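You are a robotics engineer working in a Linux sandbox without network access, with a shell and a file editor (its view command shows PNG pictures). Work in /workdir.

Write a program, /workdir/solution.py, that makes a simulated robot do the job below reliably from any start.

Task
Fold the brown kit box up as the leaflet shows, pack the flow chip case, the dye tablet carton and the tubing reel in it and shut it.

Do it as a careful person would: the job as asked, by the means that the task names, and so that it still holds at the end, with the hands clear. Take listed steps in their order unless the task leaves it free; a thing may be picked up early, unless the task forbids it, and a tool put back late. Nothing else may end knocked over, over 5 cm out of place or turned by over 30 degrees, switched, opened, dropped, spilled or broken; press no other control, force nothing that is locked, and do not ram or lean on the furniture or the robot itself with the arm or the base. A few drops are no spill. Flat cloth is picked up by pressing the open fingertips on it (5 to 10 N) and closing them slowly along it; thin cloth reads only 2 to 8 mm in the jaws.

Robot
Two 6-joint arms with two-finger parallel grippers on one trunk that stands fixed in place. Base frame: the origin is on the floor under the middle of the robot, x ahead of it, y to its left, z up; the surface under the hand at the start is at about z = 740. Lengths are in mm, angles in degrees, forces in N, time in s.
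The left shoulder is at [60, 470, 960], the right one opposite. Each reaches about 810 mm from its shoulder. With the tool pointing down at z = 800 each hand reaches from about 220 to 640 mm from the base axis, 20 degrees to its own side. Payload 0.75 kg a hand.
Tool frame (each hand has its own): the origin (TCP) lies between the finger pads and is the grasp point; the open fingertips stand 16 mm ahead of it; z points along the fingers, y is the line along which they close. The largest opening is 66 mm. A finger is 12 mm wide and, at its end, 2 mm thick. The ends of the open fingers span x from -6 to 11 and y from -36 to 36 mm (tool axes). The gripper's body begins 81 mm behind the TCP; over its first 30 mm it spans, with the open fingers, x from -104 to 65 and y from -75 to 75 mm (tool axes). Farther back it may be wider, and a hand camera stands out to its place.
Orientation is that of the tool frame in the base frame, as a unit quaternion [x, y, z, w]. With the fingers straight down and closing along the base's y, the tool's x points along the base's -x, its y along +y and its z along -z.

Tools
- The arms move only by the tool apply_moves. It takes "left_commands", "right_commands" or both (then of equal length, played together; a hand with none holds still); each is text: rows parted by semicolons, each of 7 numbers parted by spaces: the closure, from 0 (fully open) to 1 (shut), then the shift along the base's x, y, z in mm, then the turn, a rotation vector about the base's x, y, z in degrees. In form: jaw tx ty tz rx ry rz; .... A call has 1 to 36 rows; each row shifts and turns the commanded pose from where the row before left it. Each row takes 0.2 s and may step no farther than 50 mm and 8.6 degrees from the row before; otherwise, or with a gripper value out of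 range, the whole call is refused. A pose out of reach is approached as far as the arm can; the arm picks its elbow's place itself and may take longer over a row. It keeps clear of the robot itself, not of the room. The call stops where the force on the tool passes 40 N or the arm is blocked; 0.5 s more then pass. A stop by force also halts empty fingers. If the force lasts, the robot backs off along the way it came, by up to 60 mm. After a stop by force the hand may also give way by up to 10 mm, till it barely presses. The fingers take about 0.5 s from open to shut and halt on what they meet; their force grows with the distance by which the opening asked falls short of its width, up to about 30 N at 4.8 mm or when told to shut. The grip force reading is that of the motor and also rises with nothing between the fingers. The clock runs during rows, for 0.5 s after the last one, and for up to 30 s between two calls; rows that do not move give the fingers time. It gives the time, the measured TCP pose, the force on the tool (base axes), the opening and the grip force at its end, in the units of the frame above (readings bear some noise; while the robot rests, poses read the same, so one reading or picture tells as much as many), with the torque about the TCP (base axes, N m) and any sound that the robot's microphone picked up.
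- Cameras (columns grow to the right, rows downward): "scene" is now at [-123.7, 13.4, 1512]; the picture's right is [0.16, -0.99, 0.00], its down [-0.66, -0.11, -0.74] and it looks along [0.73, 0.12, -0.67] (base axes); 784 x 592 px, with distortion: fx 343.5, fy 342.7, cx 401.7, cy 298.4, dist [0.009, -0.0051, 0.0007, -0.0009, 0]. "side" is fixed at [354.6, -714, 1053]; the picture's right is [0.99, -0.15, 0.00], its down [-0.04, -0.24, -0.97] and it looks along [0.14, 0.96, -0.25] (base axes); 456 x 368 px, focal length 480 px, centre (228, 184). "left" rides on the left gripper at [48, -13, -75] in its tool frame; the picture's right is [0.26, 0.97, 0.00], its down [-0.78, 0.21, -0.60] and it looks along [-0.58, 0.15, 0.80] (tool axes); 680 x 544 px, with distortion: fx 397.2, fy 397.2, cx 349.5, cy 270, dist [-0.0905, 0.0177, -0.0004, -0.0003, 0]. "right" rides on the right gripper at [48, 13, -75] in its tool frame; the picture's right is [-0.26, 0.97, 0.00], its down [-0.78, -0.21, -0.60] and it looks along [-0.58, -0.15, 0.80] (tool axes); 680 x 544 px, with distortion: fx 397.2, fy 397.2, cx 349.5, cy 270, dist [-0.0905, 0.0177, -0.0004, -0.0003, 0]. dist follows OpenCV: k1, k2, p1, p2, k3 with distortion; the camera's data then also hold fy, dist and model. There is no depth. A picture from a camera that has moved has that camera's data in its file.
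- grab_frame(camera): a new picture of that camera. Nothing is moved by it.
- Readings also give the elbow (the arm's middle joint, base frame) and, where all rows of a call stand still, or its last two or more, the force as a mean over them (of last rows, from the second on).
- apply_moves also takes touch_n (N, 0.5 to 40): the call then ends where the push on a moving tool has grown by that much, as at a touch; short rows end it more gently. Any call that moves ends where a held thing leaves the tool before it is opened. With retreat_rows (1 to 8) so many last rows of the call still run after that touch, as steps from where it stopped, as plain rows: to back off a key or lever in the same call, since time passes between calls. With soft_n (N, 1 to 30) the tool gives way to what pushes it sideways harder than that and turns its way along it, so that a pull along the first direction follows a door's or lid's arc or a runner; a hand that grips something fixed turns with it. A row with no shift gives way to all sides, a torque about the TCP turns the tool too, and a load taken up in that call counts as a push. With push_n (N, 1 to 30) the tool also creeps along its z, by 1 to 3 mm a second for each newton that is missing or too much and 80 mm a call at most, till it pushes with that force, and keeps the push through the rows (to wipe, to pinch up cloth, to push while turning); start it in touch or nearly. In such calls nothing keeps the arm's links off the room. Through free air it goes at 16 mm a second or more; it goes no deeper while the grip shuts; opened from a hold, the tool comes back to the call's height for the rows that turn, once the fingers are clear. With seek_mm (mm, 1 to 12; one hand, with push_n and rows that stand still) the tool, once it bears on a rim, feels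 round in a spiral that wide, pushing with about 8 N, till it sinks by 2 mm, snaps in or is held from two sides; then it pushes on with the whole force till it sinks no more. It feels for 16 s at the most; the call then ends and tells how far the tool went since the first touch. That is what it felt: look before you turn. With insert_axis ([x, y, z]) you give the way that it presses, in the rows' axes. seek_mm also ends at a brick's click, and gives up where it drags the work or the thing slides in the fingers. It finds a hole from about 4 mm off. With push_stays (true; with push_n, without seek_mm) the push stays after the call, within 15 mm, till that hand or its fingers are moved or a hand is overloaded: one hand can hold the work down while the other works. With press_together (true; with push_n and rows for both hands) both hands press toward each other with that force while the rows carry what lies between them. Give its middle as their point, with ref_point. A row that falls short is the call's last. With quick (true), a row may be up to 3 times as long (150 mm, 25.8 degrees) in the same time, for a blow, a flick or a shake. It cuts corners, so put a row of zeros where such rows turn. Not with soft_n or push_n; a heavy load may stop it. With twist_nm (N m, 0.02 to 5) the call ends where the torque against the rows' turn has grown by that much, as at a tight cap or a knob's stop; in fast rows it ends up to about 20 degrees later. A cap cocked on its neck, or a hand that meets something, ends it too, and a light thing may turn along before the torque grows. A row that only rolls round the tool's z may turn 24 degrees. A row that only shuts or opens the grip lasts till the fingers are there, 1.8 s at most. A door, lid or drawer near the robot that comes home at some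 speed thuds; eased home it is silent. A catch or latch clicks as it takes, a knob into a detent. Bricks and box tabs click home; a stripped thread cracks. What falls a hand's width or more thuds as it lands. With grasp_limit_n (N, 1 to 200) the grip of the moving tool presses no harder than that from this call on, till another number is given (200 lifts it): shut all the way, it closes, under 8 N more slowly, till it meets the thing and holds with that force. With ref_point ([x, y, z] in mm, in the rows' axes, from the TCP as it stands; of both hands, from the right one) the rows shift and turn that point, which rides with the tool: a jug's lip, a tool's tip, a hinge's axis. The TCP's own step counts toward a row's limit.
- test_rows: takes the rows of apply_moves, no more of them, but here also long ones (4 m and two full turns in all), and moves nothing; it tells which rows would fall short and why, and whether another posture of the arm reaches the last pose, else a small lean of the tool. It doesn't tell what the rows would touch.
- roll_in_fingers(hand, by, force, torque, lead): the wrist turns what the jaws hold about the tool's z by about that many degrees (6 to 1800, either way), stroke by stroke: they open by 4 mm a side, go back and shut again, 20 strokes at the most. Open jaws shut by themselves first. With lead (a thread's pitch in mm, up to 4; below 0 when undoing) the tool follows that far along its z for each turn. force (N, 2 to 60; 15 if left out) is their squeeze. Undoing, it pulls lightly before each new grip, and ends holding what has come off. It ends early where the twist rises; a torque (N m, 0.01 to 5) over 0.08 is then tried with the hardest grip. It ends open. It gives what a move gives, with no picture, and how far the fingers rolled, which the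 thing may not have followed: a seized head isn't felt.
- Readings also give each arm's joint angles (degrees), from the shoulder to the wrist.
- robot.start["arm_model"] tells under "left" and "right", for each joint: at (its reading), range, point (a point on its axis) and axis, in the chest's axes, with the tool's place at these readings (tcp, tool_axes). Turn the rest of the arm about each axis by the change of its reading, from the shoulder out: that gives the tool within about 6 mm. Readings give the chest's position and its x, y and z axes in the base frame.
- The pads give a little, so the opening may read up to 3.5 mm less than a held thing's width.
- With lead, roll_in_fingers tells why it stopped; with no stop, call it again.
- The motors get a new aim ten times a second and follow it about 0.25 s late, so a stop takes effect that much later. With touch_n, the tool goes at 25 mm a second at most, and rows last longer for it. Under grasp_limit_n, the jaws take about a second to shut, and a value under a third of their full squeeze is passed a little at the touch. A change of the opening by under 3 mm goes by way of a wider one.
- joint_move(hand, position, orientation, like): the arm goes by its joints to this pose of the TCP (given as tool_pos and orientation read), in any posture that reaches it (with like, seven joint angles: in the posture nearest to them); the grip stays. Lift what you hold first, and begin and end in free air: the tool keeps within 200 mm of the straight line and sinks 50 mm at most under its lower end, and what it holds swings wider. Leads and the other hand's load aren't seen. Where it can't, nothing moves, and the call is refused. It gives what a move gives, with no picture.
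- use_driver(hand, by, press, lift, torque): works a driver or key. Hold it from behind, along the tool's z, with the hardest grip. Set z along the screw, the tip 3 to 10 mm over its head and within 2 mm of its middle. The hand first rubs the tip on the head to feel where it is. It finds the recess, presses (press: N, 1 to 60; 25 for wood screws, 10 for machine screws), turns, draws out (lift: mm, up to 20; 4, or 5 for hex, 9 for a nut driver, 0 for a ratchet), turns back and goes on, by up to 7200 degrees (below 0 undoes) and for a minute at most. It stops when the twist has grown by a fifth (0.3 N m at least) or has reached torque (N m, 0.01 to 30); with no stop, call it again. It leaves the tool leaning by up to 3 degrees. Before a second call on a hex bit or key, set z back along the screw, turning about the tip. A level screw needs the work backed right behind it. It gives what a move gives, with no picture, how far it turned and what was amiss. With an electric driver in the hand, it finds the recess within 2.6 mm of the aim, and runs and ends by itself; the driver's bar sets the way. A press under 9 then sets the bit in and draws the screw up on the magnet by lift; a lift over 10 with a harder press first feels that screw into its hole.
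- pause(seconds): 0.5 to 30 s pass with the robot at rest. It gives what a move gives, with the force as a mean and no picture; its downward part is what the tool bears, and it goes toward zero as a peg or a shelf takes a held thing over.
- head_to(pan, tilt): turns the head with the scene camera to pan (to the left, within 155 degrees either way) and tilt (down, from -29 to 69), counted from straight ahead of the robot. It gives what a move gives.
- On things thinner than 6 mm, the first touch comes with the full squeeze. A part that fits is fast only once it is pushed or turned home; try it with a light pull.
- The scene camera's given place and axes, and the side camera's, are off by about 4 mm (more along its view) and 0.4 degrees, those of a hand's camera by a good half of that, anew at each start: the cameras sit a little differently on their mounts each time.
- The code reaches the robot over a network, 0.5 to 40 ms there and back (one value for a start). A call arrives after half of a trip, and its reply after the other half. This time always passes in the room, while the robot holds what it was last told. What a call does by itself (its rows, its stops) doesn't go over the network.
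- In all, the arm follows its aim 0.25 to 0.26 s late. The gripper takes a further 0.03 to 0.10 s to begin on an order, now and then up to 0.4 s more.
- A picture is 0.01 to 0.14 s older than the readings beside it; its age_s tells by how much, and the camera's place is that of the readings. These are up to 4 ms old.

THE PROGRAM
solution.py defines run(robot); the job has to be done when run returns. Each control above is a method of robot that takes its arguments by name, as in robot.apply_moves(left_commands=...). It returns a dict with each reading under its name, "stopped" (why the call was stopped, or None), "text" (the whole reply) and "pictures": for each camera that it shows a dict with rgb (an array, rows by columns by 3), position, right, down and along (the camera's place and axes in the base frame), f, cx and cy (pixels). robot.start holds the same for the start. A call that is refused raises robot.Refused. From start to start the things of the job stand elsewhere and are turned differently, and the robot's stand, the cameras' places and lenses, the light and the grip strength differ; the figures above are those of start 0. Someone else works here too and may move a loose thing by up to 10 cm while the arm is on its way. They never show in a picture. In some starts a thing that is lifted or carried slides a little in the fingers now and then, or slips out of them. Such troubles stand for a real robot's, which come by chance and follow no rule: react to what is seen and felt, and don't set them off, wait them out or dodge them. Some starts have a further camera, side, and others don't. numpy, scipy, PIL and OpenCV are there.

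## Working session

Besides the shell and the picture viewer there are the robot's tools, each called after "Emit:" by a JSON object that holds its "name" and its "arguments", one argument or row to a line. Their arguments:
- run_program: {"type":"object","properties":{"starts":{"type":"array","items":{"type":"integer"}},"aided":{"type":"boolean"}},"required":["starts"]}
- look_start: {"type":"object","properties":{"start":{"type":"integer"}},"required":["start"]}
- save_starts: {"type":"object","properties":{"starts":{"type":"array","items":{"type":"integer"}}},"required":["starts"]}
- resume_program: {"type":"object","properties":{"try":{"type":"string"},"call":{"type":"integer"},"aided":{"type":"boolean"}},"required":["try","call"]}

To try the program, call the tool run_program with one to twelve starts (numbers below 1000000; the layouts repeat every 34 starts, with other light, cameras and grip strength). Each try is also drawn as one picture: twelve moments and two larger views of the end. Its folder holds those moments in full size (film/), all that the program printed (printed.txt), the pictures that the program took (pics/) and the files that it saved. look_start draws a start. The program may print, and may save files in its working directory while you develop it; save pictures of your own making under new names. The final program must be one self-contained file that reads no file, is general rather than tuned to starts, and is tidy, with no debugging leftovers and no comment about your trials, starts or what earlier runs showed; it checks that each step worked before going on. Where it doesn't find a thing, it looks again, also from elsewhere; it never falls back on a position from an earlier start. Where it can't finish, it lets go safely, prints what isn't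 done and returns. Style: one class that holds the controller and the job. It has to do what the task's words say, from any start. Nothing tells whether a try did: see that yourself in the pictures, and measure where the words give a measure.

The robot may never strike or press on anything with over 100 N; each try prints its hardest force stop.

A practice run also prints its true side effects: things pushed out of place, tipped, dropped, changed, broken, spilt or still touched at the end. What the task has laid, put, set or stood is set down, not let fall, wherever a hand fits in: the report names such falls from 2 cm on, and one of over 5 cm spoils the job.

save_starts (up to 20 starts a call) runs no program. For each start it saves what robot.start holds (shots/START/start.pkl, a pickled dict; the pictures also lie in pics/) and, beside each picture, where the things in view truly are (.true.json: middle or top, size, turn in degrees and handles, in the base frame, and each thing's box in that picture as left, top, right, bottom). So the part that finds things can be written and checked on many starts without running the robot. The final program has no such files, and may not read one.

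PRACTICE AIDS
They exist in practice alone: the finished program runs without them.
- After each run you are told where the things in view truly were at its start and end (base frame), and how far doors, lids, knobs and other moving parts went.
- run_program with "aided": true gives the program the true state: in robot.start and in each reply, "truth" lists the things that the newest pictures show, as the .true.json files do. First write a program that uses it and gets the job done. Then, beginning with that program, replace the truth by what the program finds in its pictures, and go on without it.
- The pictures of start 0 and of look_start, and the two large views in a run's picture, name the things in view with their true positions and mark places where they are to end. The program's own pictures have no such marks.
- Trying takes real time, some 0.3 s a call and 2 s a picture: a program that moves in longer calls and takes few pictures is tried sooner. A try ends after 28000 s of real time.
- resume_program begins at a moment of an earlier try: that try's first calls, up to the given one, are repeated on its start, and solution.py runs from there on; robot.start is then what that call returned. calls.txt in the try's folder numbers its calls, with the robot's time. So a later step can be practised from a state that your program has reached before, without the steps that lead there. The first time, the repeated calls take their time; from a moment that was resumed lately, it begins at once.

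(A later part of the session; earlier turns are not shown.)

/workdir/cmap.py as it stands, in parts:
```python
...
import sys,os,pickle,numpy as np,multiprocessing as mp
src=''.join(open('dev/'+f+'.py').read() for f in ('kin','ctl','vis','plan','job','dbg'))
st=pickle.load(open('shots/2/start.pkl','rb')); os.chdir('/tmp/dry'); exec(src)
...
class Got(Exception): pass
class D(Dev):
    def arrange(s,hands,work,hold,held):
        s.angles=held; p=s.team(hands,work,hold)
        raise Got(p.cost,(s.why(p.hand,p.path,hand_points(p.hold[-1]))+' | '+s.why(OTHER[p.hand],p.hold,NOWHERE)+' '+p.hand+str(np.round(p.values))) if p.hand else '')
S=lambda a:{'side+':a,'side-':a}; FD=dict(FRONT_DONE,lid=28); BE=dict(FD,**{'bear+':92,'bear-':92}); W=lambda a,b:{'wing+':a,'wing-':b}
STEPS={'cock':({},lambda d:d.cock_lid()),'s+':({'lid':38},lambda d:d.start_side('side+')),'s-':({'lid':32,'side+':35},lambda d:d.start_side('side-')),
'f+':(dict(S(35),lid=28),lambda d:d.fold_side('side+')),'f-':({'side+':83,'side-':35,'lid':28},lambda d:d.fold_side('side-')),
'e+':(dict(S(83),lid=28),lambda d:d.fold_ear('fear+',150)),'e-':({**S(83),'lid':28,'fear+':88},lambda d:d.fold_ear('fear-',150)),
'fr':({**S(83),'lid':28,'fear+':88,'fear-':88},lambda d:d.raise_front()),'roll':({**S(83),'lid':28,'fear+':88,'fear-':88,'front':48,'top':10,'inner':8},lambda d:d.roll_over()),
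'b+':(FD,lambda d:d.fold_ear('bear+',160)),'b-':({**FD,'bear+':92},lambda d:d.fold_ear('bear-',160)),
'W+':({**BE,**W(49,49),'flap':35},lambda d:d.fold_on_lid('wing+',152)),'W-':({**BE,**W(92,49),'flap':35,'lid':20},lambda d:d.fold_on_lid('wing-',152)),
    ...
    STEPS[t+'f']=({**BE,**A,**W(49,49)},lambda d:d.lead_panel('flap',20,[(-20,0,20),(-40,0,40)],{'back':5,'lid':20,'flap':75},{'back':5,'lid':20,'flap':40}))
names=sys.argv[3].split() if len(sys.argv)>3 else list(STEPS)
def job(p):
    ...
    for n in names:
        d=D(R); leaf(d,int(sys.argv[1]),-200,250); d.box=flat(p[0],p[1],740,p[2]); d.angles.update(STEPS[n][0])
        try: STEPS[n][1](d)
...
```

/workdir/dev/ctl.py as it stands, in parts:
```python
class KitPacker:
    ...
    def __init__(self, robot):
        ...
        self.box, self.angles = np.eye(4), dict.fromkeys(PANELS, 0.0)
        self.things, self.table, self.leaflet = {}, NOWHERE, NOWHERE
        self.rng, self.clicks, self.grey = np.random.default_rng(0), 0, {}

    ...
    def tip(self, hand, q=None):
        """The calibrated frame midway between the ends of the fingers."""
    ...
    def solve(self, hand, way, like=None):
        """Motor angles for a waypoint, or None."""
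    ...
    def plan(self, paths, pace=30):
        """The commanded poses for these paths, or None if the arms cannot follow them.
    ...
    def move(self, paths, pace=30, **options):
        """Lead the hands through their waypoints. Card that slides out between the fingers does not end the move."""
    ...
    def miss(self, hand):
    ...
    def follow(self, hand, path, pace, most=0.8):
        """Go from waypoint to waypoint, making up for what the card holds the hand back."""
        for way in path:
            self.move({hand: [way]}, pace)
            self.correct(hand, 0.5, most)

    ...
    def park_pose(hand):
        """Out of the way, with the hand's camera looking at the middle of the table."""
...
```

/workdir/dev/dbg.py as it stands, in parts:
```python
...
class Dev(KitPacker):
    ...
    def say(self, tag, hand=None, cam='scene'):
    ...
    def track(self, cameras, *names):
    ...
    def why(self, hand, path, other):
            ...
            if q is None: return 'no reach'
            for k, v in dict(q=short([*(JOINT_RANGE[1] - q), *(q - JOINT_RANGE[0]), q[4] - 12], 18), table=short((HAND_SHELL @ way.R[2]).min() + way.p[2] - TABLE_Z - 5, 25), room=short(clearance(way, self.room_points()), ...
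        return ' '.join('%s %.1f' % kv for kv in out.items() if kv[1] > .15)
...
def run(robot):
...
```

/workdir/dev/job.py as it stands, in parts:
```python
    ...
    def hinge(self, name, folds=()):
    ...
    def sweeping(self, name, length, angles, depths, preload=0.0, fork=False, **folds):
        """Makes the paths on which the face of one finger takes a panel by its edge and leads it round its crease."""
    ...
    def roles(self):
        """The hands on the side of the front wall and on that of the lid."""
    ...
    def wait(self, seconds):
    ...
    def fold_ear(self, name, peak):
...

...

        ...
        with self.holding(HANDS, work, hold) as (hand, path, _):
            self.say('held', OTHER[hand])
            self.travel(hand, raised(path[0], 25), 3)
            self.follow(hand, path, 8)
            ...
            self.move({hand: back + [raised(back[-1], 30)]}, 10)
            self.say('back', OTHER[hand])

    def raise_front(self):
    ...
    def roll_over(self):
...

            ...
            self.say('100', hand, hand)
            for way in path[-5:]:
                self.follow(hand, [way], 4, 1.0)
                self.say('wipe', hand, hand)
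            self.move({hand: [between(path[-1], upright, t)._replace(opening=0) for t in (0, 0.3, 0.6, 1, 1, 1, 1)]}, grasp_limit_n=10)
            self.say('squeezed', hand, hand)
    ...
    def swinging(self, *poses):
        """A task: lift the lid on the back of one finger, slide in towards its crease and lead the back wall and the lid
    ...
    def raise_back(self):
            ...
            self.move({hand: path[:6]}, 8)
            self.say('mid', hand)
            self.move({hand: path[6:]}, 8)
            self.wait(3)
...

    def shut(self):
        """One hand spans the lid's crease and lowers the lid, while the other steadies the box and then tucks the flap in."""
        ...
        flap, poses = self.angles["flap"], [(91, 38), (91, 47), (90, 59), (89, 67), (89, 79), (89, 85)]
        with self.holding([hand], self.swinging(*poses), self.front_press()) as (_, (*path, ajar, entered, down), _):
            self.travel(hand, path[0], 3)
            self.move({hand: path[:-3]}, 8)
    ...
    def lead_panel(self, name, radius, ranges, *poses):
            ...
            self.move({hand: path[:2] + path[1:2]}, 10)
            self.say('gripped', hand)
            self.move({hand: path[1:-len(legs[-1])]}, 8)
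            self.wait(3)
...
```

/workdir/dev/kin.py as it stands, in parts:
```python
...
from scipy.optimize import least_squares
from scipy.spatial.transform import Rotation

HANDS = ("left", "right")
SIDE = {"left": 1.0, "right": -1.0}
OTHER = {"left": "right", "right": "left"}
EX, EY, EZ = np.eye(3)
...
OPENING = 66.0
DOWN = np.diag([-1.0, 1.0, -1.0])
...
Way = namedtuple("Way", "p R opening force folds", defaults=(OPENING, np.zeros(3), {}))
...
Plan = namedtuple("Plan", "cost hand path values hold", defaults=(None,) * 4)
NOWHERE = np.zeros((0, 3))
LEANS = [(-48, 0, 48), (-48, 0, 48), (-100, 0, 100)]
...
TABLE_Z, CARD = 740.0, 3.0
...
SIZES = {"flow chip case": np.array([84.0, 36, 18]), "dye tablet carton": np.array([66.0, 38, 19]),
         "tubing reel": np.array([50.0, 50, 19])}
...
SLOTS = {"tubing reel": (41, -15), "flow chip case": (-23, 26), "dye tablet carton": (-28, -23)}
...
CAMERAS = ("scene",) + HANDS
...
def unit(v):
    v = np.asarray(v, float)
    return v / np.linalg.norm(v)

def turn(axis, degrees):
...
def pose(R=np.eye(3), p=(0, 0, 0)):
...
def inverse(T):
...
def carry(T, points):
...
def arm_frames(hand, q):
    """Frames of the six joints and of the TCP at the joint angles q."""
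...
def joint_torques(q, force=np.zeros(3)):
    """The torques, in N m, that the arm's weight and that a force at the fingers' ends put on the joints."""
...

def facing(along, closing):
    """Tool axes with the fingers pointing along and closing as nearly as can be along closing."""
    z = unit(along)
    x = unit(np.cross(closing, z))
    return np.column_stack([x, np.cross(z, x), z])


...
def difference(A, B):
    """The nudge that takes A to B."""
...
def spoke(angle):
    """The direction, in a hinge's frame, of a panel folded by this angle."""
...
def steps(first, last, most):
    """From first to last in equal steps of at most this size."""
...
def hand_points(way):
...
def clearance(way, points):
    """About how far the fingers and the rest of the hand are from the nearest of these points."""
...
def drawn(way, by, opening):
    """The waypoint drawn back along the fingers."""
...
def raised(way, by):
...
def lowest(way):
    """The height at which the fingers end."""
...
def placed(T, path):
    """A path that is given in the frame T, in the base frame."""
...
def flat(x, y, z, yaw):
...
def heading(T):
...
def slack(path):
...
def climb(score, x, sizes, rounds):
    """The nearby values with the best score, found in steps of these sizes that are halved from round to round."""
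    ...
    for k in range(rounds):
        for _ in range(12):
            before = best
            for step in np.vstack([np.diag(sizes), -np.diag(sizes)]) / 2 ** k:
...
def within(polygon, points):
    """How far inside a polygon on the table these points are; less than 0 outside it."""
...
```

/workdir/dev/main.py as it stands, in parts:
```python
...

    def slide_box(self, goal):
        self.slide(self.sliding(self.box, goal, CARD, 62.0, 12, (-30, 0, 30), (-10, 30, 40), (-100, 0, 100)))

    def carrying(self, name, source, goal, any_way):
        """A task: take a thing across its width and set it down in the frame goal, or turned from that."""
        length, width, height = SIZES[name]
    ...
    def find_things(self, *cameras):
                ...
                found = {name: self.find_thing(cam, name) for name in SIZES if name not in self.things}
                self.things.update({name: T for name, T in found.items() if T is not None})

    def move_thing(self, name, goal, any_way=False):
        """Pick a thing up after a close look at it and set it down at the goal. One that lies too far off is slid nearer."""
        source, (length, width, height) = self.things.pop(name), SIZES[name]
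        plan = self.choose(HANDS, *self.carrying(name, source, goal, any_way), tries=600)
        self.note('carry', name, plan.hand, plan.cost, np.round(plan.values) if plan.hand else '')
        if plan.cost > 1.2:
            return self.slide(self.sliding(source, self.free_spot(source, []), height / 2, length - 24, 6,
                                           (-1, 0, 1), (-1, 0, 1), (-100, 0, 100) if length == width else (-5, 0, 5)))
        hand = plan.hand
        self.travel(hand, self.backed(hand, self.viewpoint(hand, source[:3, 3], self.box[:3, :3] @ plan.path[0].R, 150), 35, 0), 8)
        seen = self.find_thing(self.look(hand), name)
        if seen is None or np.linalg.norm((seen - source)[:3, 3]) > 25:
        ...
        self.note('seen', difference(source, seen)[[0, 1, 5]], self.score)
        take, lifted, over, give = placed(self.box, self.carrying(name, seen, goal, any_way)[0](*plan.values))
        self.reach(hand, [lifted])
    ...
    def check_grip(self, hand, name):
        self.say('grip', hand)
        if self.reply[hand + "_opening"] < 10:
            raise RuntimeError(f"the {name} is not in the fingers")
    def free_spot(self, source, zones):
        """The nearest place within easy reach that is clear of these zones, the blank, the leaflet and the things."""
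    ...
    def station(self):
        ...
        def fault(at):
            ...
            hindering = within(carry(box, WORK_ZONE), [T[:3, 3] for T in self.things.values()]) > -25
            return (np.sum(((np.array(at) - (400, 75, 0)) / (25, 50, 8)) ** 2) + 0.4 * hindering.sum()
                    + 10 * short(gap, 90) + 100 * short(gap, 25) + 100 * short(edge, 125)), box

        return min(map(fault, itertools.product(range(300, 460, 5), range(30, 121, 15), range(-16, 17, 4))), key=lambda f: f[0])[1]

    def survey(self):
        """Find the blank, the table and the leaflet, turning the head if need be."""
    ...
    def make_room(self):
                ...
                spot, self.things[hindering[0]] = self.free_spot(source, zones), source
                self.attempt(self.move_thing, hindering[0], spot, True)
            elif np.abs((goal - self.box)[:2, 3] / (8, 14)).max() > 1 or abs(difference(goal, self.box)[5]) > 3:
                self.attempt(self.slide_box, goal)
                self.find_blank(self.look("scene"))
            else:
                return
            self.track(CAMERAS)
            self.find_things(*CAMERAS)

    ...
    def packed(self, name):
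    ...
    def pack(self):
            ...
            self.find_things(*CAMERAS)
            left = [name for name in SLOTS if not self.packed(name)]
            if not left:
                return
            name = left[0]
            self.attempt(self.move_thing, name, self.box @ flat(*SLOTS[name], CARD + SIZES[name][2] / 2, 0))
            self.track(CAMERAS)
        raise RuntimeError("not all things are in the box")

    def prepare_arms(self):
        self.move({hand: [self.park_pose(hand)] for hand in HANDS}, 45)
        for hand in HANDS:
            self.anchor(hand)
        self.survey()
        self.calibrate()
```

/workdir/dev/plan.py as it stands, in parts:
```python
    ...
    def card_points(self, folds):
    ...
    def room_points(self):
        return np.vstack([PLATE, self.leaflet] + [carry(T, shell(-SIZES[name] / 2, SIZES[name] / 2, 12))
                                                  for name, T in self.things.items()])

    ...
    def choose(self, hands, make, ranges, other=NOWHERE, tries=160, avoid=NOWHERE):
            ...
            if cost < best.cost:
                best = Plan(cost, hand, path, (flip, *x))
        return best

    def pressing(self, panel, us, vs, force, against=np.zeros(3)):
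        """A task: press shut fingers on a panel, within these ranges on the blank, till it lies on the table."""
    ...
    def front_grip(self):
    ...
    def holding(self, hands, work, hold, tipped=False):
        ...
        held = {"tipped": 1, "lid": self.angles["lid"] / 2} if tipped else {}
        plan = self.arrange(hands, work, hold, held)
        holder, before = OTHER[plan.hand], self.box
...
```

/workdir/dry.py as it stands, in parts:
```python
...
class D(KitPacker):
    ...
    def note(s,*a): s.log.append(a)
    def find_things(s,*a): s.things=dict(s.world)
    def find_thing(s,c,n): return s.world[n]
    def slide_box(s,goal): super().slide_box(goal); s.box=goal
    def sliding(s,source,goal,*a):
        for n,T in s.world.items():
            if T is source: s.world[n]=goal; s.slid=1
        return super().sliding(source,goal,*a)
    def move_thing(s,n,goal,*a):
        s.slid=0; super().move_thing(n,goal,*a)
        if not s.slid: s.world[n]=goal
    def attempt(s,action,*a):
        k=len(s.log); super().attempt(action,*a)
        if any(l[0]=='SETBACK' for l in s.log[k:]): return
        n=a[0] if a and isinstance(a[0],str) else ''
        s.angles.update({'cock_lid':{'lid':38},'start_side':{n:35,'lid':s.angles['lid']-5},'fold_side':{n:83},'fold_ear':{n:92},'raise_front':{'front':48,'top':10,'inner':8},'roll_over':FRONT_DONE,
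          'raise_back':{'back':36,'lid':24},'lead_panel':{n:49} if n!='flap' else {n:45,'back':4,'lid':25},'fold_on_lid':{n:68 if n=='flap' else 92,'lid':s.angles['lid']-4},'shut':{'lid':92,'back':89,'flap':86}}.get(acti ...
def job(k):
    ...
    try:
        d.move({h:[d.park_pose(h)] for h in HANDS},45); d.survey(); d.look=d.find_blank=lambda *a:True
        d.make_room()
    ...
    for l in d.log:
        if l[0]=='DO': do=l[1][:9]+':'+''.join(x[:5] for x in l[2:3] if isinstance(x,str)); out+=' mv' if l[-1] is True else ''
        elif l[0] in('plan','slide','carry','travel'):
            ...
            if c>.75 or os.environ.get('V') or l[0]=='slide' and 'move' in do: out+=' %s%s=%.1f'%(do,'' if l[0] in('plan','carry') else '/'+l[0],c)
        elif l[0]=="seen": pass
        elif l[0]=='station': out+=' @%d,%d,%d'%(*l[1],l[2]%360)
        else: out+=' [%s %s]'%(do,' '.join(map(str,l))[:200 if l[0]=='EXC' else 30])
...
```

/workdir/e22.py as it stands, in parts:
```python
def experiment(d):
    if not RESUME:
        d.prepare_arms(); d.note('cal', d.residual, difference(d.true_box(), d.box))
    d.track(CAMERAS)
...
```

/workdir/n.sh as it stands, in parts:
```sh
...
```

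```bash
cd /workdir && cat > p.py <<'E'
from ed import *
sub('dbg','''        for way in path:
            q = self.solve(hand, way); t, o''','''        for loc in path:
            way, = placed(self.box, [loc]); q = self.solve(hand, way); t, o''')
sub('dbg','clearance(way, o)','clearance(loc, o)'); sub('dbg','clearance(way, t)','clearance(loc, t)')
s=open('cmap.py').read()
s=s.replace("'job','dbg'","'job','main','dbg'").replace("s.angles=held;","s.angles.update(held);").replace("hand_points(p.hold[-1])","carry(s.box,hand_points(p.hold[-1]))")
s=s.replace("leaf(d,int(sys.argv[1]),-200,250)","d.leaflet=np.array([(int(sys.argv[1])+h*.26,y,740+h) for h in range(0,297,20) for y in range(-200,251,20)])")
s=s.replace("names=sys","""def pk(d,n,at):
    p=d.choose(HANDS,*d.carrying(n,flat(*at),d.box@flat(*SLOTS[n],12,0),False),tries=600); raise Got(p.cost,d.why(p.hand,p.path,NOWHERE)+' '+p.hand+str(np.round(p.values)))
for n,at in zip(SLOTS,((450,-420,749,0),(450,400,749,30),(450,400,749,100))): STEPS['p'+n[0]]=({**BE,**W(92,92),'flap':68,'back':36,'lid':24},lambda d,n=n,at=at:pk(d,n,at))
STEPS['shut']=({**BE,**W(92,92),'flap':68,'back':36,'lid':24},lambda d:d.shut())
for k in ('l+','l-','lf'): del STEPS[k]
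names=sys""")
open('cmap.py','w').write(s)
E
python3 p.py; time OMP_NUM_THREADS=1 python3 cmap.py 660 "390,0,180 390,25,180 390,50,180 390,75,180 390,25,190 390,50,190 390,25,170 390,50,170"; OMP_NUM_THREADS=1 python3 cmap.py 660 "400,75,180 390,25,180" "e- pt pf pd h- shut W- F hf" v
```

```text
             cock s+ s- f+ f- e+ e- fr roll b+ b- W+ W- F back h+ h- hf pt pf pd shut
             e- pt pf pd h- shut W- F hf
400 75 180 : 11 15 0 0 4 16 4 2 1
   e-  | q 0.3 card 0.6 left[-1. 41. 13.  1.  2.]
   pt q 0.7 card 0.8 right[  1.  27. -45. -20.]
   shut  |  right[1. 0. 0.]
390 25 180 : 5 2 0 0 1 16 9 6 1
   e- hand 0.5 |  left[  1.  42.  22.   0. -39.]
   shut  |  right[1. 0. 0.]
   W-  | q 0.5 card 0.2 right[  1.  -6.  16. -30.  41.]
   F  | q 0.5 right[ 1.  4. 19. 12. 40.]multiprocessing.pool.RemoteTraceback: 
"""
Traceback (most recent call last):
  File "/workdir/cmap.py", line 33, in job
    try: STEPS[n][1](d)
         ~~~~~~~~~~~^^^
  File "/workdir/cmap.py", line 12, in <lambda>
    STEPS={'cock':({},lambda d:d.cock_lid()),'s+':({'lid':38},lambda d:d.start_side('side+')),'s-':({'lid':32,'side+':35},lambda d:d.start_side('side-')),
                               ~~~~~~~~~~^^
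TypeError: KitPacker.cock_lid() missing 1 required positional argument: 'peak'
"""

The above exception was the direct cause of the following exception:

Traceback (most recent call last):
  File "/workdir/cmap.py", line 38, in <module>
    for p,o in zip(P,mp.Pool(2).imap(job,P)):
               ~~~^^^^^^^^^^^^^^^^^^^^^^^^^^
TypeError: KitPacker.cock_lid() missing 1 required positional argument: 'peak'

real	0m1.515s
user	0m1.205s
sys	0m0.221s
```

```bash
cd /workdir && sed -i "s/d.cock_lid()/d.cock_lid(70)/; s/d.fold_side('side\(.\)')/d.fold_side('side\1',146)/g" cmap.py; time OMP_NUM_THREADS=1 python3 cmap.py 660 "390,25,180 390,50,180 390,75,180 370,50,180 390,25,190 390,50,190 370,50,190 390,25,170 390,50,170 370,50,170"
```

```text
             cock s+ s- f+ f- e+ e- fr roll b+ b- W+ W- F back h+ h- hf pt pf pd shut
390 25 180 : 0 0 2 6 3 1 5 0 7 3 2 14 9 6 3 1 1 1 2 0 0 16
390 50 180 : 0 0 1 4 2 1 7 0 7 3 1 9 4 4 3 1 2 1 8 0 0 16
390 75 180 : 0 0 1 4 1 5 9 0 7 3 1 4 3 2 3 1 3 1 13 0 0 16
370 50 180 : 0 4 1 13 2 11 5 0 7 2 1 7 4 3 3 1 1 1 6 0 0 16
390 25 190 : 0 0 1 2 2 1 11 0 7 2 1 25 11 8 3 0 7 1 1 1 0 16
390 50 190 : 0 0 1 2 1 1 14 0 7 2 1 6 7 5 3 0 9 1 4 0 0 16
370 50 190 : 0 11 0 3 1 1 10 0 6 1 1 9 4 4 3 0 6 1 3 0 0 16
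390 25 170 : 0 0 10 1 2 7 8 0 7 6 1 18 5 4 3 0 0 1 3 0 0 17
390 50 170 : 0 0 6 2 3 5 5 0 7 4 1 13 2 3 3 0 0 1 7 0 0 17
370 50 170 : 0 1 2 2 1 5 4 0 7 3 2 18 1 1 3 0 0 1 5 0 0 17
real	8m40.033s
user	15m41.073s
sys	0m0.618s
```

```bash
cd /workdir && cat > p.py <<'E'
from ed import *
sub('main','(400, 75, 0)) / (25, 50, 8)','(392, 60, 0)) / (25, 20, 8)')
sub('main','range(30, 121, 15)','range(30, 91, 10)')
sub('job','''        with self.holding([hand], self.swinging(*poses), self.front_press()) as (_, (*path, ajar, entered, down), _):
''','''        with self.holding([hand], self.swinging(*poses[:3]), self.front_press()) as (_, path, values):
            ajar, entered, down = placed(self.box, self.swinging(*poses)[0](*values))[-3:]
''')
E
python3 p.py; python3 build.py e22.py
```

```text
(no output)
```

Emit:
{"name": "run_program", "arguments": {
  "starts": [8],
  "aided": true
}}

```text
start 8: the program ran to its end; ended at 702 s after 377 calls; force stops 0; side effects: none; picture: runs/047_start8/film.png
truly, at the start (base frame, mm): brown kit box middle [395.0, -67.0, 741.0], turned -170.0 degrees; flow chip case middle [415.0, 224.0, 749.0], turned -87.0 degrees; brown kit box inside top [395.0, -69.0, 743.0], turned -170.0 degrees; dye tablet carton middle [320.0, 267.0, 749.0], turned -13.0 degrees; tubing reel middle [276.0, -424.0, 749.0], turned -158.0 degrees; brown kit box right back ear middle [308.0, -187.0, 741.0], turned to 0.0 degrees (shut 90.0, open 0.0); brown kit box right side middle [290.0, -87.0, 741.0], turned to -0.0 degrees (shut 90.0, open 0.0); brown kit box back wall middle [413.0, -168.0, 741.0], turned to -0.0 degrees (shut 90.0, open 0.0); brown kit box right front ear middle [271.0, 14.0, 741.0], turned to -0.0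 degrees (shut 90.0, open 0.0); brown kit box inner wall middle [366.0, 90.0, 741.0], turned to -0.0 degrees (shut 90.0, open 0.0); brown kit box wall top middle [371.0, 62.0, 741.0], turned to -0.0 degrees (shut 90.0, open 0.0); brown kit box right lid wing middle [336.0, -284.0, 741.0], turned to 0.0 degrees (shut 90.0, open 0.0); brown kit box front wall middle [377.0, 33.0, 741.0], turned to -0.0 degrees (shut 90.0, open 0.0); brown kit box lid middle [431.0, -263.0, 741.0], turned to 0.0 degrees (shut 90.0, open 0.0); brown kit box left back ear middle [519.0, -148.0, 741.0], turned to 0.0 degrees (shut 90.0, open 0.0); brown kit box left side middle [500.0, -48.0, 741.0], turned to -0.0 degrees (shut 90.0, open 0.0)
truly, at the end (base frame, mm): brown kit box middle [374.0, 57.0, 742.0], turned -175.0 degrees; flow chip case middle [450.0, 340.0, 749.0], turned -87.0 degrees; brown kit box inside top [374.0, 55.0, 743.0], turned -175.0 degrees; dye tablet carton middle [320.0, 339.0, 749.0], turned -10.0 degrees; tubing reel middle [276.0, -424.0, 749.0], turned -158.0 degrees; brown kit box lid flap middle [400.0, -232.0, 765.0], turned to 0.8 degrees (shut 90.0, open 0.0); brown kit box inner wall middle [360.0, 216.0, 742.0], turned to 0.0 degrees (shut 90.0, open 0.0); brown kit box wall top middle [362.0, 187.0, 742.0], turned to 0.0 degrees (shut 90.0, open 0.0); brown kit box right lid wing middle [296.0, -153.0, 752.0], turned to 0.1 degrees (shut 90.0, open 0.0); brown kit box front wall middle [365.0, 158.0, 742.0], turned to -0.0 degrees (shut 90.0, open 0.0); brown kit box lid middle [392.0, -141.0, 752.0], turned to 8.0 degrees (shut 90.0, open 0.0); brown kit box right front ear middle [258.0, 149.0, 742.0], turned to -0.0 degrees (shut 90.0, open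 0.0); brown kit box left front ear middle [472.0, 168.0, 742.0], turned to -0.0 degrees (shut 90.0, open 0.0); brown kit box left lid wing middle [488.0, -136.0, 752.0], turned to 0.1 degrees (shut 90.0, open 0.0); brown kit box right back ear middle [277.0, -54.0, 742.0], turned to 0.5 degrees (shut 90.0, open 0.0); brown kit box back wall middle [383.0, -45.0, 741.0], turned to -0.0 degrees (shut 90.0, open 0.0)
truly, parts that move: brown kit box right back ear turns from 90 (shut) to 0 (open) degrees: 0 at the start, 0 to 0.5 on the way, 0.5 at the end; brown kit box right side turns from 90 (shut) to 0 (open) degrees: -0 at the start, -0 to 0.4 on the way, 0.3 at the end; brown kit box back wall turns from 90 (shut) to 0 (open) degrees: -0 at the start, -0 to -0 on the way, -0 at the end; brown kit box right front ear turns from 90 (shut) to 0 (open) degrees: -0 at the start, -0 to -0 on the way, -0 at the end; brown kit box inner wall turns from 90 (shut) to 0 (open) degrees: -0 at the start, -0 to -0 on the way, 0 at the end; brown kit box wall top turns from 90 (shut) to 0 (open) degrees: -0 at the start, -0 to -0 on the way, 0 at the end; brown kit box right lid wing turns from 90 (shut) to 0 (open) degrees: 0 at the start, 0 to 0.1 on the way, 0.1 at the end; brown kit box front wall turns from 90 (shut) to 0 (open) degrees: -0 at the start, -0 to 0.2 on the way, -0 at the end
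Setback: the lid panel slips off the finger
Setback: the lid panel slips off the finger
Setback: the lid panel slips off the finger
Setback: the lid panel slips off the finger
EXCEPTION
```

```bash
cd /workdir; ./n.sh
```

```text
[36] cal 0.24 [-0.72 -1.6 0.77 0. 0. 0.46]
[39] => box=[ 395 -67 741 -170 0] dye=[320 267 749 -13 0] flo=[415 224 749 -87 0] tub=[ 276 -424 749 -158 0]
[40] station [390. 60.] 180.00
[40] DO move_thing flow chip case True
[40] carry flow chip case left 0.00 [1. 0. 0. 0.]
[42] seen [-2.18 1.88 0. ] 1.2248491
[47] grip | err [ 0.3 0.8 -1.1] F [1 0 2] o 35
[49] grip flo=[414 224 771 -87 0] | err [ 1.2 -0.3 -3.9] F [ 0 0 -1] o 35
[51] grip flo=[453 340 775 -88 0] | err [-1.2 -0.4 -0.5] F [-2 1 -1] o 35
[59] => flo=[450 340 749 -87 0]
[60] DO move_thing dye tablet carton True
[60] carry dye tablet carton left 0.00 [1. 1. 6. 1.]
[62] seen [ 1.96 1.23 -2. ] 1.2492797
[66] grip dye=[320 268 750 -13 0] | err [-0.3 -1.8 -1.1] F [-1 1 1] o 37
[68] grip dye=[320 269 774 -12 1] | err [-0.5 -2.4 -1.7] F [ 1 -1 -2] o 37
[71] grip dye=[321 340 776 -10 0] | err [-1. -0.8 -0.1] F [-1 1 -1] o 37
[79] => dye=[320 339 749 -10 0]
[80] DO slide_box
[80] slide right 0.02 [ 1. -1. 34. 20. -14.]
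[92] => box=[ 391 48 741 -174 0]
[93] DO slide_box
[93] slide left 0.00 [ 1. 2. 27. -10. 7.]
[103] => box=[ 387 57 741 -175 0]
[104] DO slide_box
[104] slide left 0.00 [-1. 1. 31. 6. 7.]
[117] => box=[ 387 58 741 -176 0]
[118] DO slide_box
[118] slide left 0.00 [-1. 2. 30. 8. 1.]
[130] => 
[131] DO slide_box
[131] slide left 0.00 [ 1. 1. 28. -7. 6.]
[142] => 
[143] DO slide_box
[143] slide left 0.00 [ 1. 3. 28. -8. 0.]
[154] => 
[155] DO slide_box
[155] slide left 0.00 [-1. -0. 27. 5. 7.]
[167] => 
[168] DO slide_box
[168] slide left 0.00 [-1. -2. 29. 7. 7.]
[180] => box=[ 387 60 741 -176 0]
[181] DO slide_box
[181] slide left 0.00 [ 1. 2. 30. -7. 4.]
[191] => box=[ 387 59 741 -176 0]
[192] DO slide_box
[192] slide left 0.00 [ 1. 1. 28. -7. 12.]
[202] => box=[ 388 58 741 -177 0]
[203] DO cock_lid 70
[203] plan right 0.02 [ 1. 0. 20. 0. 45.]
[229] pried box=[ 388 57 741 -177 0] flap=1 lid=8 | err [-1.2 -1.2 -0.5] F [-2 -2 -1] o 45
[243] SETBACK the lid panel slips off the finger
[253] => box=[ 384 57 742 -176 0]
[253] DO cock_lid 74
[253] plan right 0.02 [ 1. 0. 20. 0. 45.]
[285] SETBACK the lid panel slips off the finger
[295] => box=[ 379 56 742 -176 0]
[295] DO cock_lid 78
[295] plan right 0.02 [ 1. 0. 20. 0. 45.]
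[327] SETBACK the lid panel slips off the finger
[337] => box=[ 376 56 742 -175 0]
[337] DO cock_lid 82
[337] plan right 0.07 [ 1. 0. 20. 0. 45.]
[368] SETBACK the lid panel slips off the finger
[377] => box=[ 374 57 742 -175 0]
[377] EXC RuntimeError('the lid panel does not stay folded') [('fold', 1370), ('fold_tray', 1419)]
```

```bash
cd /workdir
sed -n '200,206p' runs/047_start8/calls.txt | cut -c1-150; ls -l --time-style=full-iso runs/047_start8/pics | awk '{print $7,$9}' | grep png | sort -k2 -V | sed -n '1p;10p;20,26p;60p;100p;$p'; cat > prof.py <<'E'
import sys,cProfile,pstats
s=open('dry.py').read().rsplit('for o in mp',1)[0]; exec(s)
cProfile.run('job(8)','/tmp/prof'); sys.stdout=sys.__stdout__
pstats.Stats('/tmp/prof').sort_stats('cumtime').print_stats(32)
E
OMP_NUM_THREADS=1 python3 prof.py | awk '{print $1,$2,$4,$6}' | sed 's#/nix[^ ]*/##' | tail -32
```

```text
200 387.9 s grab_frame
201 388.0 s grab_frame
202 388.1 s grab_frame
203 388.1 s grab_frame
204 397.7 s apply_moves
205 399.2 s apply_moves
206 399.2 s grab_frame
00:00:00.000000000 000_left.png
00:00:00.000000000 018_left.png
00:00:00.000000000 046_right.png
00:00:00.000000000 048_scene.png
00:00:00.000000000 049_left.png
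00:00:00.000000000 050_right.png
00:00:00.000000000 051_scene.png
00:00:00.000000000 054_left.png
00:00:00.000000000 060_scene.png
00:00:00.000000000 154_scene.png
00:00:00.000000000 286_right.png
00:00:00.000000000 411_right.png
1 0.001 115.035 <string>:27(job)
27 0.001 111.592 <string>:21(attempt)
27 0.002 111.591 src:1350(attempt)
20 0.000 98.203 src:1362(fold)
43 0.001 81.306 {built-in
42 0.004 81.304 src:924(holding)
21 0.000 80.943 contextlib.py:136(__enter__)
139 1.970 77.387 src:796(choose)
21 0.000 74.408 src:949(arrange)
21 0.001 74.407 src:941(plan_at)
21 0.012 74.407 src:850(team)
1 0.000 58.889 src:1416(fold_tray)
27736 1.574 43.359 src:778(cost)
1 0.000 39.314 src:1430(fold_lid)
5 0.001 38.143 src:1055(overfold)
168476 13.523 30.357 src:268(clearance)
103 0.613 29.946 src:890(travel)
116239 2.464 22.476 src:308(jaws)
3 0.000 19.118 src:1071(fold_on_lid)
2 0.000 19.027 src:1067(fold_side)
5605 1.663 18.966 src:964(make)
116962 0.669 18.415 src:168(facing)
1830818 16.580 16.580 {method
266315 4.801 16.237 numeric.py:1556(cross)
27 0.006 14.544 src:918(park)
3708 0.428 13.855 src:872(glide)
4 0.001 13.806 src:1074(fold_ear)
67922 2.377 13.731 src:127(arm_frames)
65883 1.053 12.573 src:432(solve)
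57244 0.306 11.912 src:420(tip)
   
   
```

```bash
cd /workdir && ls runs/047_start8/pics/*.png | wc -l; cat > p.py <<'E'
from ed import *
put('kin','facing','''
def facing(along, closing):
    """Tool axes with the fingers pointing along and closing along the other of two unit vectors at a right angle."""
    (a, b, c), (d, e, f) = closing, along
    return np.array([(b * f - c * e, a, d), (c * d - a * f, b, e), (a * e - b * d, c, f)])
''')
sub('kin','return v / np.linalg.norm(v)','return v / math.sqrt(v @ v)')
sub('plan','''                best = Plan(cost, hand, path, (flip, *x))
''','''                best = Plan(cost, hand, path, (flip, *x))
            if best.cost < 0.03 + 0.15 * k / tries:
                break
''')
put('main','sliding','''
    def sliding(self, source, goal, height, opening, us, vs, twists):
        """A task: press the fingertips on what lies in the frame source, and slide it into the frame goal."""
        way_there = difference(source, goal)[[0, 1, 2, 5]]
        frames = [inverse(self.box) @ source @ flat(*part * way_there) for part in steps(0, 1, 0.25)]

        def make(flip, u, v, lean, twist):
            way = Way(np.array([u, v, 0]), turn(EZ, twist + 90 * flip) @ turn(EY, lean) @ DOWN, opening)
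            way = raised(way, height - lowest(way))
            slid = [placed(T, [way._replace(force=-6 * EZ, folds=None)])[0] for T in frames]
            return placed(frames[0], [raised(way, 10), way]) + slid
        return make, [us, vs, (-40, 0, 40), twists]
''')
put('main','slide','''
    def slide(self, plan):
        self.note('slide', plan.hand, plan.cost, np.round(plan.values) if plan.hand else '')
        if plan.cost > 2:
            raise RuntimeError("the hands cannot slide it")
        paths = {hand: placed(self.box, path) for hand, path in ((plan.hand, plan.path), (OTHER[plan.hand], plan.hold)) if path}
        for hand, path in paths.items():
            self.travel(hand, path[0], 3)
            pull = 1.8 * unit(path[-1].p - path[2].p + 1e-6)
            paths[hand] = (path[1:3] + [way._replace(force=way.force + pull) for way in path[2:]]
                           + [path[-1], raised(path[-1], 3), raised(path[-1], 20)])
        self.move(paths, 6)
''')
put('main','slide_box','''
    def slide_box(self, goal):
        ends = (-170, -120, -40), (100, 200, 260)
        self.slide(self.team(self.roles()[:1], *[self.sliding(self.box, goal, CARD, 0.0, (-60, 0, 60), vs, (-100, 0, 100)) for vs in ends]))
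''')
sub('main','''            return self.slide(self.sliding(source, self.free_spot(source, []), height / 2, length - 24, 6,
                                           (-1, 0, 1), (-1, 0, 1), (-100, 0, 100) if length == width else (-5, 0, 5)))
''','''            task = self.sliding(source, self.free_spot(source, []), height / 2, length - 24, (-1, 0, 1), (-1, 0, 1),
                                (-100, 0, 100) if length == width else (-5, 0, 5))
            return self.slide(self.choose(HANDS, *task, tries=400))
''')
sub('main','if plan.cost > 1.2:','if plan.cost > 1.8:')
sub('main','''        for _ in range(12):
            swept''','''        slides = 0
        for _ in range(10):
            swept''')
sub('main','''            elif np.abs((goal - self.box)[:2, 3] / (8, 14)).max() > 1 or abs(difference(goal, self.box)[5]) > 3:
''','''            elif np.abs(difference(goal, self.box) / (7, 12, 9, 9, 9, 3)).max() > 1 + slides / 3:
                slides += 1
''')
put('job','scoop','''
    def scoop(self, hand, path):
        """Feel for the table beside an edge and slide a finger along it to the edge; gives the path set to that height."""
        beside = path[0]
        self.travel(hand, raised(beside, 8), 3)
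        self.move({hand: [raised(beside, self.box[2, 3] - 2.5 - lowest(beside))] * 2}, 3)
        rise = self.tip(hand)[2, 3] - 0.3 - beside.p[2]
        path = [way._replace(p=way.p + rise * EZ) for way in path]
        self.move({hand: slack(path[:2])}, 3)
        return path

    def pry(self, hand, values, name, length, push):
        """Lift the edge of a flat panel a little, by friction, so that a gap stays under it. False if it slips off."""
        path = self.scoop(hand, placed(self.box, self.sweeping(name, length, steps(0, 20, 5), -0.7, push)(*values)))
        more = 0.0
        for way in path[1:]:
            inward = -(self.box @ self.hinge(name))[:3, :3] @ spoke(way.folds[name])
            self.move({hand: [way._replace(force=way.force + more * inward)]}, 3)
            if self.miss(hand) @ inward > 10:
                self.note('slipped', way.folds[name])
                self.move({hand: [raised(self.aim[hand], 10)]}, 8)
                return False
            more = np.clip(more + 0.7 * (push + inward @ self.reply[hand + "_force"]), 0, 3)
        self.wait(3)
        self.move({hand: path[:1:-1] + [raised(path[2], 0), raised(path[0], path[2].p[2] - path[0].p[2])]}, 3)
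        self.angles[name] = 6.0
        return True
''')
put('job','lift','''
    def lift(self, hand, values, name, length, peak):
        """Raise a panel that lies flat: pry it up, then take it from beneath."""
        if self.angles[name] < 5 and not any(self.pry(hand, values, name, length, push) for push in (8, 9, 10)):
            raise RuntimeError(f"the {name} panel slips off the finger")
        self.say('pried', hand)
        height, angles = length * spoke(self.angles[name])[2], steps(self.angles[name], peak, 5)
        depths = np.clip(np.maximum(height - 0.7, (angles - 45) / 2), 0, max(height, 13))
        path = self.scoop(hand, placed(self.box, self.sweeping(name, length, angles, depths, 700 / length)(*values)))
        self.move({hand: path[1:]}, 5)
        return path
''')
sub('main',"        self.say('grip', hand)\n",'')
for t in ("            self.say('held', OTHER[hand])\n","            self.say('back', OTHER[hand])\n","            self.say('mid', hand)\n","            self.say('gripped', hand)\n","                self.say('wipe', hand, hand)\n"): sub('job',t,'')
sub('job','''            for way in path[-5:]:
                self.follow(hand, [way], 4, 1.0)
''','''            self.follow(hand, path[-5:], 4, 1.0)
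''')
E
python3 p.py; python3 build.py e22.py; ROOM=1 OMP_NUM_THREADS=1 python3 dry.py $(seq 0 33)
```

```text
119
0 (9s): @390,60,180 mv move_thin:tubin=1.1 move_thin:tubin/travel=0.8 move_thin:dye t=1.0
1 (8s): @380,60,180 mv move_thin:tubin=1.0 move_thin:dye t=1.0
2 (12s): @390,60,180 mv mv mv move_thin:tubin=1.1 [move_thin:tubin SETBACK no reach to [[349.0, 7] move_thin:tubin=1.2 [move_thin:tubin SETBACK no reach to [[349.0, 7] move_thin:tubin=1.1 move_thin:dye t=1.0
3 (9s): @420,50,180 mv mv move_thin:tubin=1.2 move_thin:dye t=1.0
4 (17s): @390,-60,0 mv mv mv move_thin:dye t=3.0 move_thin:dye t/slide=0.0 move_thin:dye t=3.0 move_thin:dye t/slide=0.0 move_thin:dye t=3.0 move_thin:dye t/slide=0.0 move_thin:dye t=3.0 move_thin:dye t/slide=0.0 move_thin:dye t=3.0 move_thin:dye t/slide=0.0 move_thin:dye t=3.0 move_thin:dye t/slide=0.0 move_thin:dye t=3.0 move_thin:dye t/slide=0.0 move_thin:dye t=3.0 move_thin:dye t/slide=0.0 mov
5 (9s): @390,50,180 mv move_thin:tubin=0.9 move_thin:dye t=inf move_thin:dye t/slide=0.2 move_thin:dye t=1.0
6 (10s): @375,60,183 mv mv move_thin:dye t=1.0
7 (17s): @390,-60,0 mv mv move_thin:dye t=3.0 move_thin:dye t/slide=0.0 move_thin:dye t=3.0 move_thin:dye t/slide=0.0 move_thin:dye t=3.0 move_thin:dye t/slide=0.0 move_thin:dye t=3.0 move_thin:dye t/slide=0.0 move_thin:dye t=3.0 move_thin:dye t/slide=0.0 move_thin:dye t=3.0 move_thin:dye t/slide=0.0 move_thin:dye t=3.0 move_thin:dye t/slide=0.0 move_thin:dye t=3.0 move_thin:dye t/slide=0.0 move_t
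8 (10s): @390,60,180 mv mv move_thin:tubin=1.1 move_thin:dye t=1.0
9 (11s): @420,60,180 mv mv move_thin:tubin=1.5 move_thin:dye t=1.0
10 (10s): @390,60,180 mv mv mv move_thin:tubin=1.1 move_thin:dye t=1.0
11 (9s): @390,60,180 mv mv move_thin:tubin=1.1 move_thin:tubin/travel=0.8 move_thin:dye t=1.0
12 (9s): @420,50,180 mv move_thin:tubin=1.3 move_thin:dye t=1.0
13 (8s): @390,60,180 mv move_thin:tubin=1.1 move_thin:dye t=1.0
14 (9s): @390,60,180 mv mv move_thin:tubin=1.2 move_thin:dye t=1.0
15 (10s): @390,60,180 mv move_thin:tubin=1.1 move_thin:dye t=1.0
16 (9s): @390,60,180 mv move_thin:tubin=1.1 move_thin:dye t=1.0
17 (10s): @390,60,183 mv move_thin:tubin=0.9 move_thin:dye t=1.0
18 (9s): @380,60,180 mv move_thin:tubin=1.1 move_thin:dye t=1.0
19 (0s): [ EXC RuntimeError('no reach to [[340.0, 350.0, 980.0], [340.0, -350.0, 980.0]]') [('move', 491)]]
20 (9s): @390,60,180 move_thin:tubin=1.2 move_thin:flow =inf move_thin:flow /slide=0.8 move_thin:dye t=1.0
21 (7s): @320,60,180 mv move_thin:dye t=1.0
22 (8s): @420,60,180 mv mv mv move_thin:tubin=1.5 move_thin:dye t=1.0
23 (9s): @385,60,180 mv mv mv move_thin:tubin=1.1 move_thin:dye t=1.0
24 (8s): @390,60,180 mv move_thin:tubin=1.1 move_thin:tubin/travel=0.9 move_thin:dye t=1.0
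25 (9s): @360,60,180 mv mv move_thin:dye t=1.0
26 (9s): @390,60,180 mv move_thin:tubin=1.1 move_thin:dye t=1.0
27 (10s): @425,60,180 mv mv move_thin:tubin=2.1 move_thin:tubin/slide=0.0 move_thin:tubin=1.6 move_thin:tubin/travel=1.0 move_thin:dye t=1.0
28 (8s): @390,60,180 mv move_thin:tubin=1.1 move_thin:dye t=1.0
29 (7s): @390,60,183 move_thin:tubin=1.1 move_thin:tubin/travel=0.8 move_thin:dye t=1.0
30 (9s): @370,60,176 mv move_thin:dye t=2.0 move_thin:dye t/slide=1.9 move_thin:dye t=1.0
31 (9s): @390,60,180 mv move_thin:tubin=1.1 move_thin:dye t=1.0
32 (8s): @315,60,180 mv move_thin:dye t=1.0
33 (8s): @390,60,180 mv move_thin:tubin=1.2 move_thin:dye t=1.0
```

```bash
cd /workdir && cat > p.py <<'E'
from ed import *
put('main','sliding','''
    def sliding(self, hold, source, goal):
        """A task: take this hold of what lies in the frame source, slide it into the frame goal and let go."""
        way_there, T = difference(source, goal)[[0, 1, 2, 5]], inverse(self.box) @ source
        frames = [T @ flat(*part * way_there) @ inverse(T) for part in steps(0, 1, 0.25)]

        def make(*values):
            path = hold[0](*values)
            back = [way._replace(folds=None) for way in path[::-1]]
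            return path + [placed(T, back)[0] for T in frames[1:-1]] + placed(frames[-1], back)
        return make, hold[1]

    def fingering(self, name, source):
        """A task: press both fingertips on top of a thing."""
        length, width, height = SIZES[name]

        def make(flip, lean, twist):
            way = Way(np.zeros(3), turn(EZ, twist + 90 * flip) @ turn(EY, lean) @ DOWN, length - 26)
            way = raised(way, height / 2 - lowest(way))
            return placed(inverse(self.box) @ source, [raised(way, 12), way, way._replace(force=-4 * EZ)])
        return make, [(-45, 0, 45), (-100, 0, 100) if length == width else (-15, 0, 15)]
''')
put('main','slide','''
    def slide(self, plan):
        self.note('slide', plan.hand, plan.cost, np.round(plan.values) if plan.hand else '')
        if plan.cost > HARDEST:
            raise RuntimeError("the hands cannot slide it")
        paths = {hand: placed(self.box, path) for hand, path in ((plan.hand, plan.path), (OTHER[plan.hand], plan.hold)) if path}
        for hand, path in paths.items():
            self.travel(hand, path[0], 3)
        self.move(paths, 6)
        self.park(*paths)
''')
put('main','slide_box','''
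    def slide_box(self, goal):
        """Slide the box by its front wall, or while that lies flat by both its ends."""
        if self.angles["inner"] > 60:
            self.slide(self.choose(HANDS, *self.sliding(self.front_grip(), self.box, goal)))
        else:
            holds = [self.pressing("base", (-60, 0, 60), vs, 5) for vs in ((-170, -150, -40), (85, 105, 115))]
            self.slide(self.team(self.roles()[:1], *[self.sliding(hold, self.box, goal) for hold in holds]))
        self.box = goal
        self.track(CAMERAS)
''')
sub('main','''                self.find_blank(self.look("scene"))
            else:
                return
            self.track(CAMERAS)
''','''            else:
                return
''')
sub('main','''        plan = self.choose(HANDS, *self.carrying(name, source, goal, any_way), tries=600)
        self.note('carry', name, plan.hand, plan.cost, np.round(plan.values) if plan.hand else '')
        if plan.cost > 1.8:
            task = self.sliding(source, self.free_spot(source, []), height / 2, length - 24, (-1, 0, 1), (-1, 0, 1),
                                (-100, 0, 100) if length == width else (-5, 0, 5))
            return self.slide(self.choose(HANDS, *task, tries=400))
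        hand = plan.hand
''','''        if self.choose(HANDS, *self.carrying(name, source, source)).cost > 1:
            return self.slide(self.choose(HANDS, *self.sliding(self.fingering(name, source), source, self.free_spot(source, []))))
        plan = self.arrange(lambda: self.choose(HANDS, *self.carrying(name, source, goal), tries=600))
        hand = plan.hand
''')
sub('main','def move_thing(self, name, goal, any_way=False):','def move_thing(self, name, goal=None):')
sub('main','self.carrying(name, seen, goal, any_way)','self.carrying(name, seen, goal)')
sub('main','hindering[0], spot, True)','hindering[0], spot)')
sub('main','''            name = left[0]
            self.attempt(self.move_thing, name, self.box @ flat(*SLOTS[name], CARD + SIZES[name][2] / 2, 0))
''','''            self.attempt(self.move_thing, left[0])
''')
put('main','carrying','''
    def carrying(self, name, source, goal):
        """A task: take a thing across its width and set it down at the goal, turned any way, or else in its place in the box."""
        length, width, height = SIZES[name]
        source, disc, boxed = inverse(self.box) @ source, length == width, goal is None
        goal = flat(*SLOTS[name], CARD + height / 2, 0) if boxed else inverse(self.box) @ goal

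        def make(flip, lean, twist, spin):
            grip = Way(np.zeros(3), turn(EZ, twist * disc + 90 + 90 * flip) @ turn(EY, lean) @ DOWN, min(width + 22, OPENING))
            grip = raised(grip, (1.5 if disc else 4) - height / 2 - lowest(grip))
            take, = placed(source, [grip])
            give, = placed(goal @ flat(0, 0, 0, 180 * round(spin / 180) if boxed and not disc else spin), [drawn(grip, 0, width + 8)])
            return [take, raised(take, 25), raised(give, 65 if boxed else 25), give]
        return make, [(-40, 0, 40), (-100, 0, 100), (-180, 0, 180)]
''')
sub('main','''                self.things.update({name: T for name, T in found.items() if T is not None})
''','''                self.things.update({name: T for name, T in found.items() if T is not None})
        self.packed = {name for name, T in self.things.items() if np.abs(carry(inverse(self.box), T[:3, 3])).max() < 70}
''')
sub('plan','for name, T in self.things.items()])','for name, T in self.things.items() if name not in self.packed])')
sub('ctl','self.things, self.table, self.leaflet = {}, NOWHERE, NOWHERE','self.things, self.packed, self.table, self.leaflet = {}, set(), NOWHERE, NOWHERE')
sub('kin','NOWHERE = np','EASY, HARDEST = 0.9, 3.0\nNOWHERE = np')
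put('plan','plan_at','')
put('plan','arrange','''
    def arrange(self, planner, folds=()):
        """What the planner gives for the box with these angles. If it lacks room, the box is first slid to where there is."""
        box, angles, room = self.box, self.angles, KDTree(self.room_points())

        @functools.cache
        def option(x, y, yaw):
            place = flat(*box[:3, 3] + (x, y, 0), heading(box) + yaw)
            if (x or y or yaw) and (room.query(carry(place, self.card_points({})[1]))[0].min() < 16
                                    or within(self.table, carry(place, [(0, -76, 0), (0, 200, 0)])).min() < 75):
                return Plan(np.inf), place
            self.box, self.angles = place, {**angles, **dict(folds)}
            plan = planner()
            self.box, self.angles = box, angles
            return plan, place

        plan, sizes = option(0, 0, 0)[0], np.array([28, 35, 12])
        if plan.cost > EASY and (angles["front"] < 5 or angles["inner"] > 60):
            shift, _ = climb(lambda x: -max(option(*x)[0].cost, 0.4) - 0.3 * np.linalg.norm(x / sizes), np.zeros(3), sizes, 1)
            self.note('shift', plan.cost, shift, option(*shift)[0].cost)
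            if shift.any():
                self.slide_box(option(*shift)[1])
                box, angles = self.box, self.angles
                option.cache_clear()
                plan = option(0, 0, 0)[0]
        self.note('plan', plan.hand, plan.cost, np.round(plan.values) if plan.hand else '')
        if plan.cost > HARDEST:
            raise RuntimeError("the hands have no room")
        return plan
''')
sub('kin','from scipy.spatial.transform','from scipy.spatial import KDTree\nfrom scipy.spatial.transform')
sub('plan','plan = self.arrange(hands, work, hold, held)','plan = self.arrange(lambda: self.team(hands, work, hold), held)')
put('ctl','anchor','''
    def anchor(self, hand, q=None):
        """Command the arm to these joint angles, or to those that it has, so that later rows count from a known pose."""
        q = self.read_angles(hand) if q is None else q
        T, s = arm_frames(hand, q + self.lead[hand][2] * joint_torques(q)[0] + self.lead[hand][3])[-1], -SIDE[hand]
        self.reply = self.robot.joint_move(hand=hand, position=T[:3, 3].tolist(), like=np.insert(q * [s, 1, 1, s, 1, s], 2, 0).tolist(),
                                           orientation=Rotation.from_matrix(T[:3, :3]).as_quat().tolist())
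        self.command[hand], self.way[hand] = T, np.zeros(6)
''')
put('main','prepare_arms','''
    def prepare_arms(self):
        for hand in sorted(HANDS, key=lambda hand: -SIDE[hand] * self.aim[hand].p[1]):
            self.aim[hand] = self.park_pose(hand)
            self.posture[hand] = self.solve(hand, self.aim[hand])
            self.anchor(hand, self.posture[hand])
        self.survey()
        self.calibrate()
''')
s=open('dry.py').read()
s=s.replace("def find_things(s,*a): s.things=dict(s.world)","def find_things(s,*a): s.things=dict(s.world)")
s=s.replace("    def slide_box(s,goal): super().slide_box(goal); s.box=goal\n","")
s=s.replace("def sliding(s,source,goal,*a):","def sliding(s,hold,source,goal):").replace("super().sliding(source,goal,*a)","super().sliding(hold,source,goal)")
s=s.replace("def move_thing(s,n,goal,*a):","def move_thing(s,n,goal=None):").replace("move_thing(n,goal,*a)","move_thing(n,goal)").replace("if not s.slid: s.world[n]=goal","if not s.slid: s.packed.add(n) if goal is None else s.world.update({n:goal})")
s=s.replace("d.move({h:[d.park_pose(h)] for h in HANDS},45); d.survey();","d.calibrate=lambda:0; d.prepare_arms();")
s=s.replace("""        elif l[0]=="seen": pass""","""        elif l[0]=="seen": pass\n        elif l[0]=='shift': out+=' %s<%.1f %d,%d,%d>'%(do,l[1],*l[2])""").replace("l[1][:9]","l[1][:6]").replace("c>.75","c>.9")
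s=s.replace("s.angles['lid']-5","lid-5").replace("s.angles['lid']-4","lid-4").replace("k=len(s.log);","k=len(s.log); lid=s.angles['lid'];")
open('dry.py','w').write(s)
E
python3 p.py; python3 build.py e22.py; OMP_NUM_THREADS=1 python3 dry.py 4 19
```

```text
4 (46s): @390,-60,0 [raise_: EXC TypeError("'set' object is not callable") [('pack', 1472)]]
19 (51s): @380,60,180 [raise_: EXC TypeError("'set' object is not callable") [('pack', 1472)]]
```

```bash
cd /workdir && cat > p.py <<'E'
from ed import *
put('main','packed',''); sub('main','if not self.packed(name)]','if name not in self.packed]')
E
python3 p.py; python3 build.py e22.py; OMP_NUM_THREADS=1 python3 dry.py 4 19; (OMP_NUM_THREADS=1 nohup python3 dry.py $(seq 0 33) > /tmp/dry_all.txt 2>&1 &)
```

```text
4 (85s): @390,-60,0 move_t:dye t<1.9 -28,35,0> move_t:dye t/slide=0.1 shut:/travel=2.2 [shut: EXC RuntimeError('no reach to [[340.0, 350.0, 980.0]]') [('move', 493), ('reach', 537), ('travel', 919)]]
19 (105s): @380,60,180 move_t:tubin<1.0 -28,0,12> move_t:tubin/slide=0.1 shut:/travel=2.2
```

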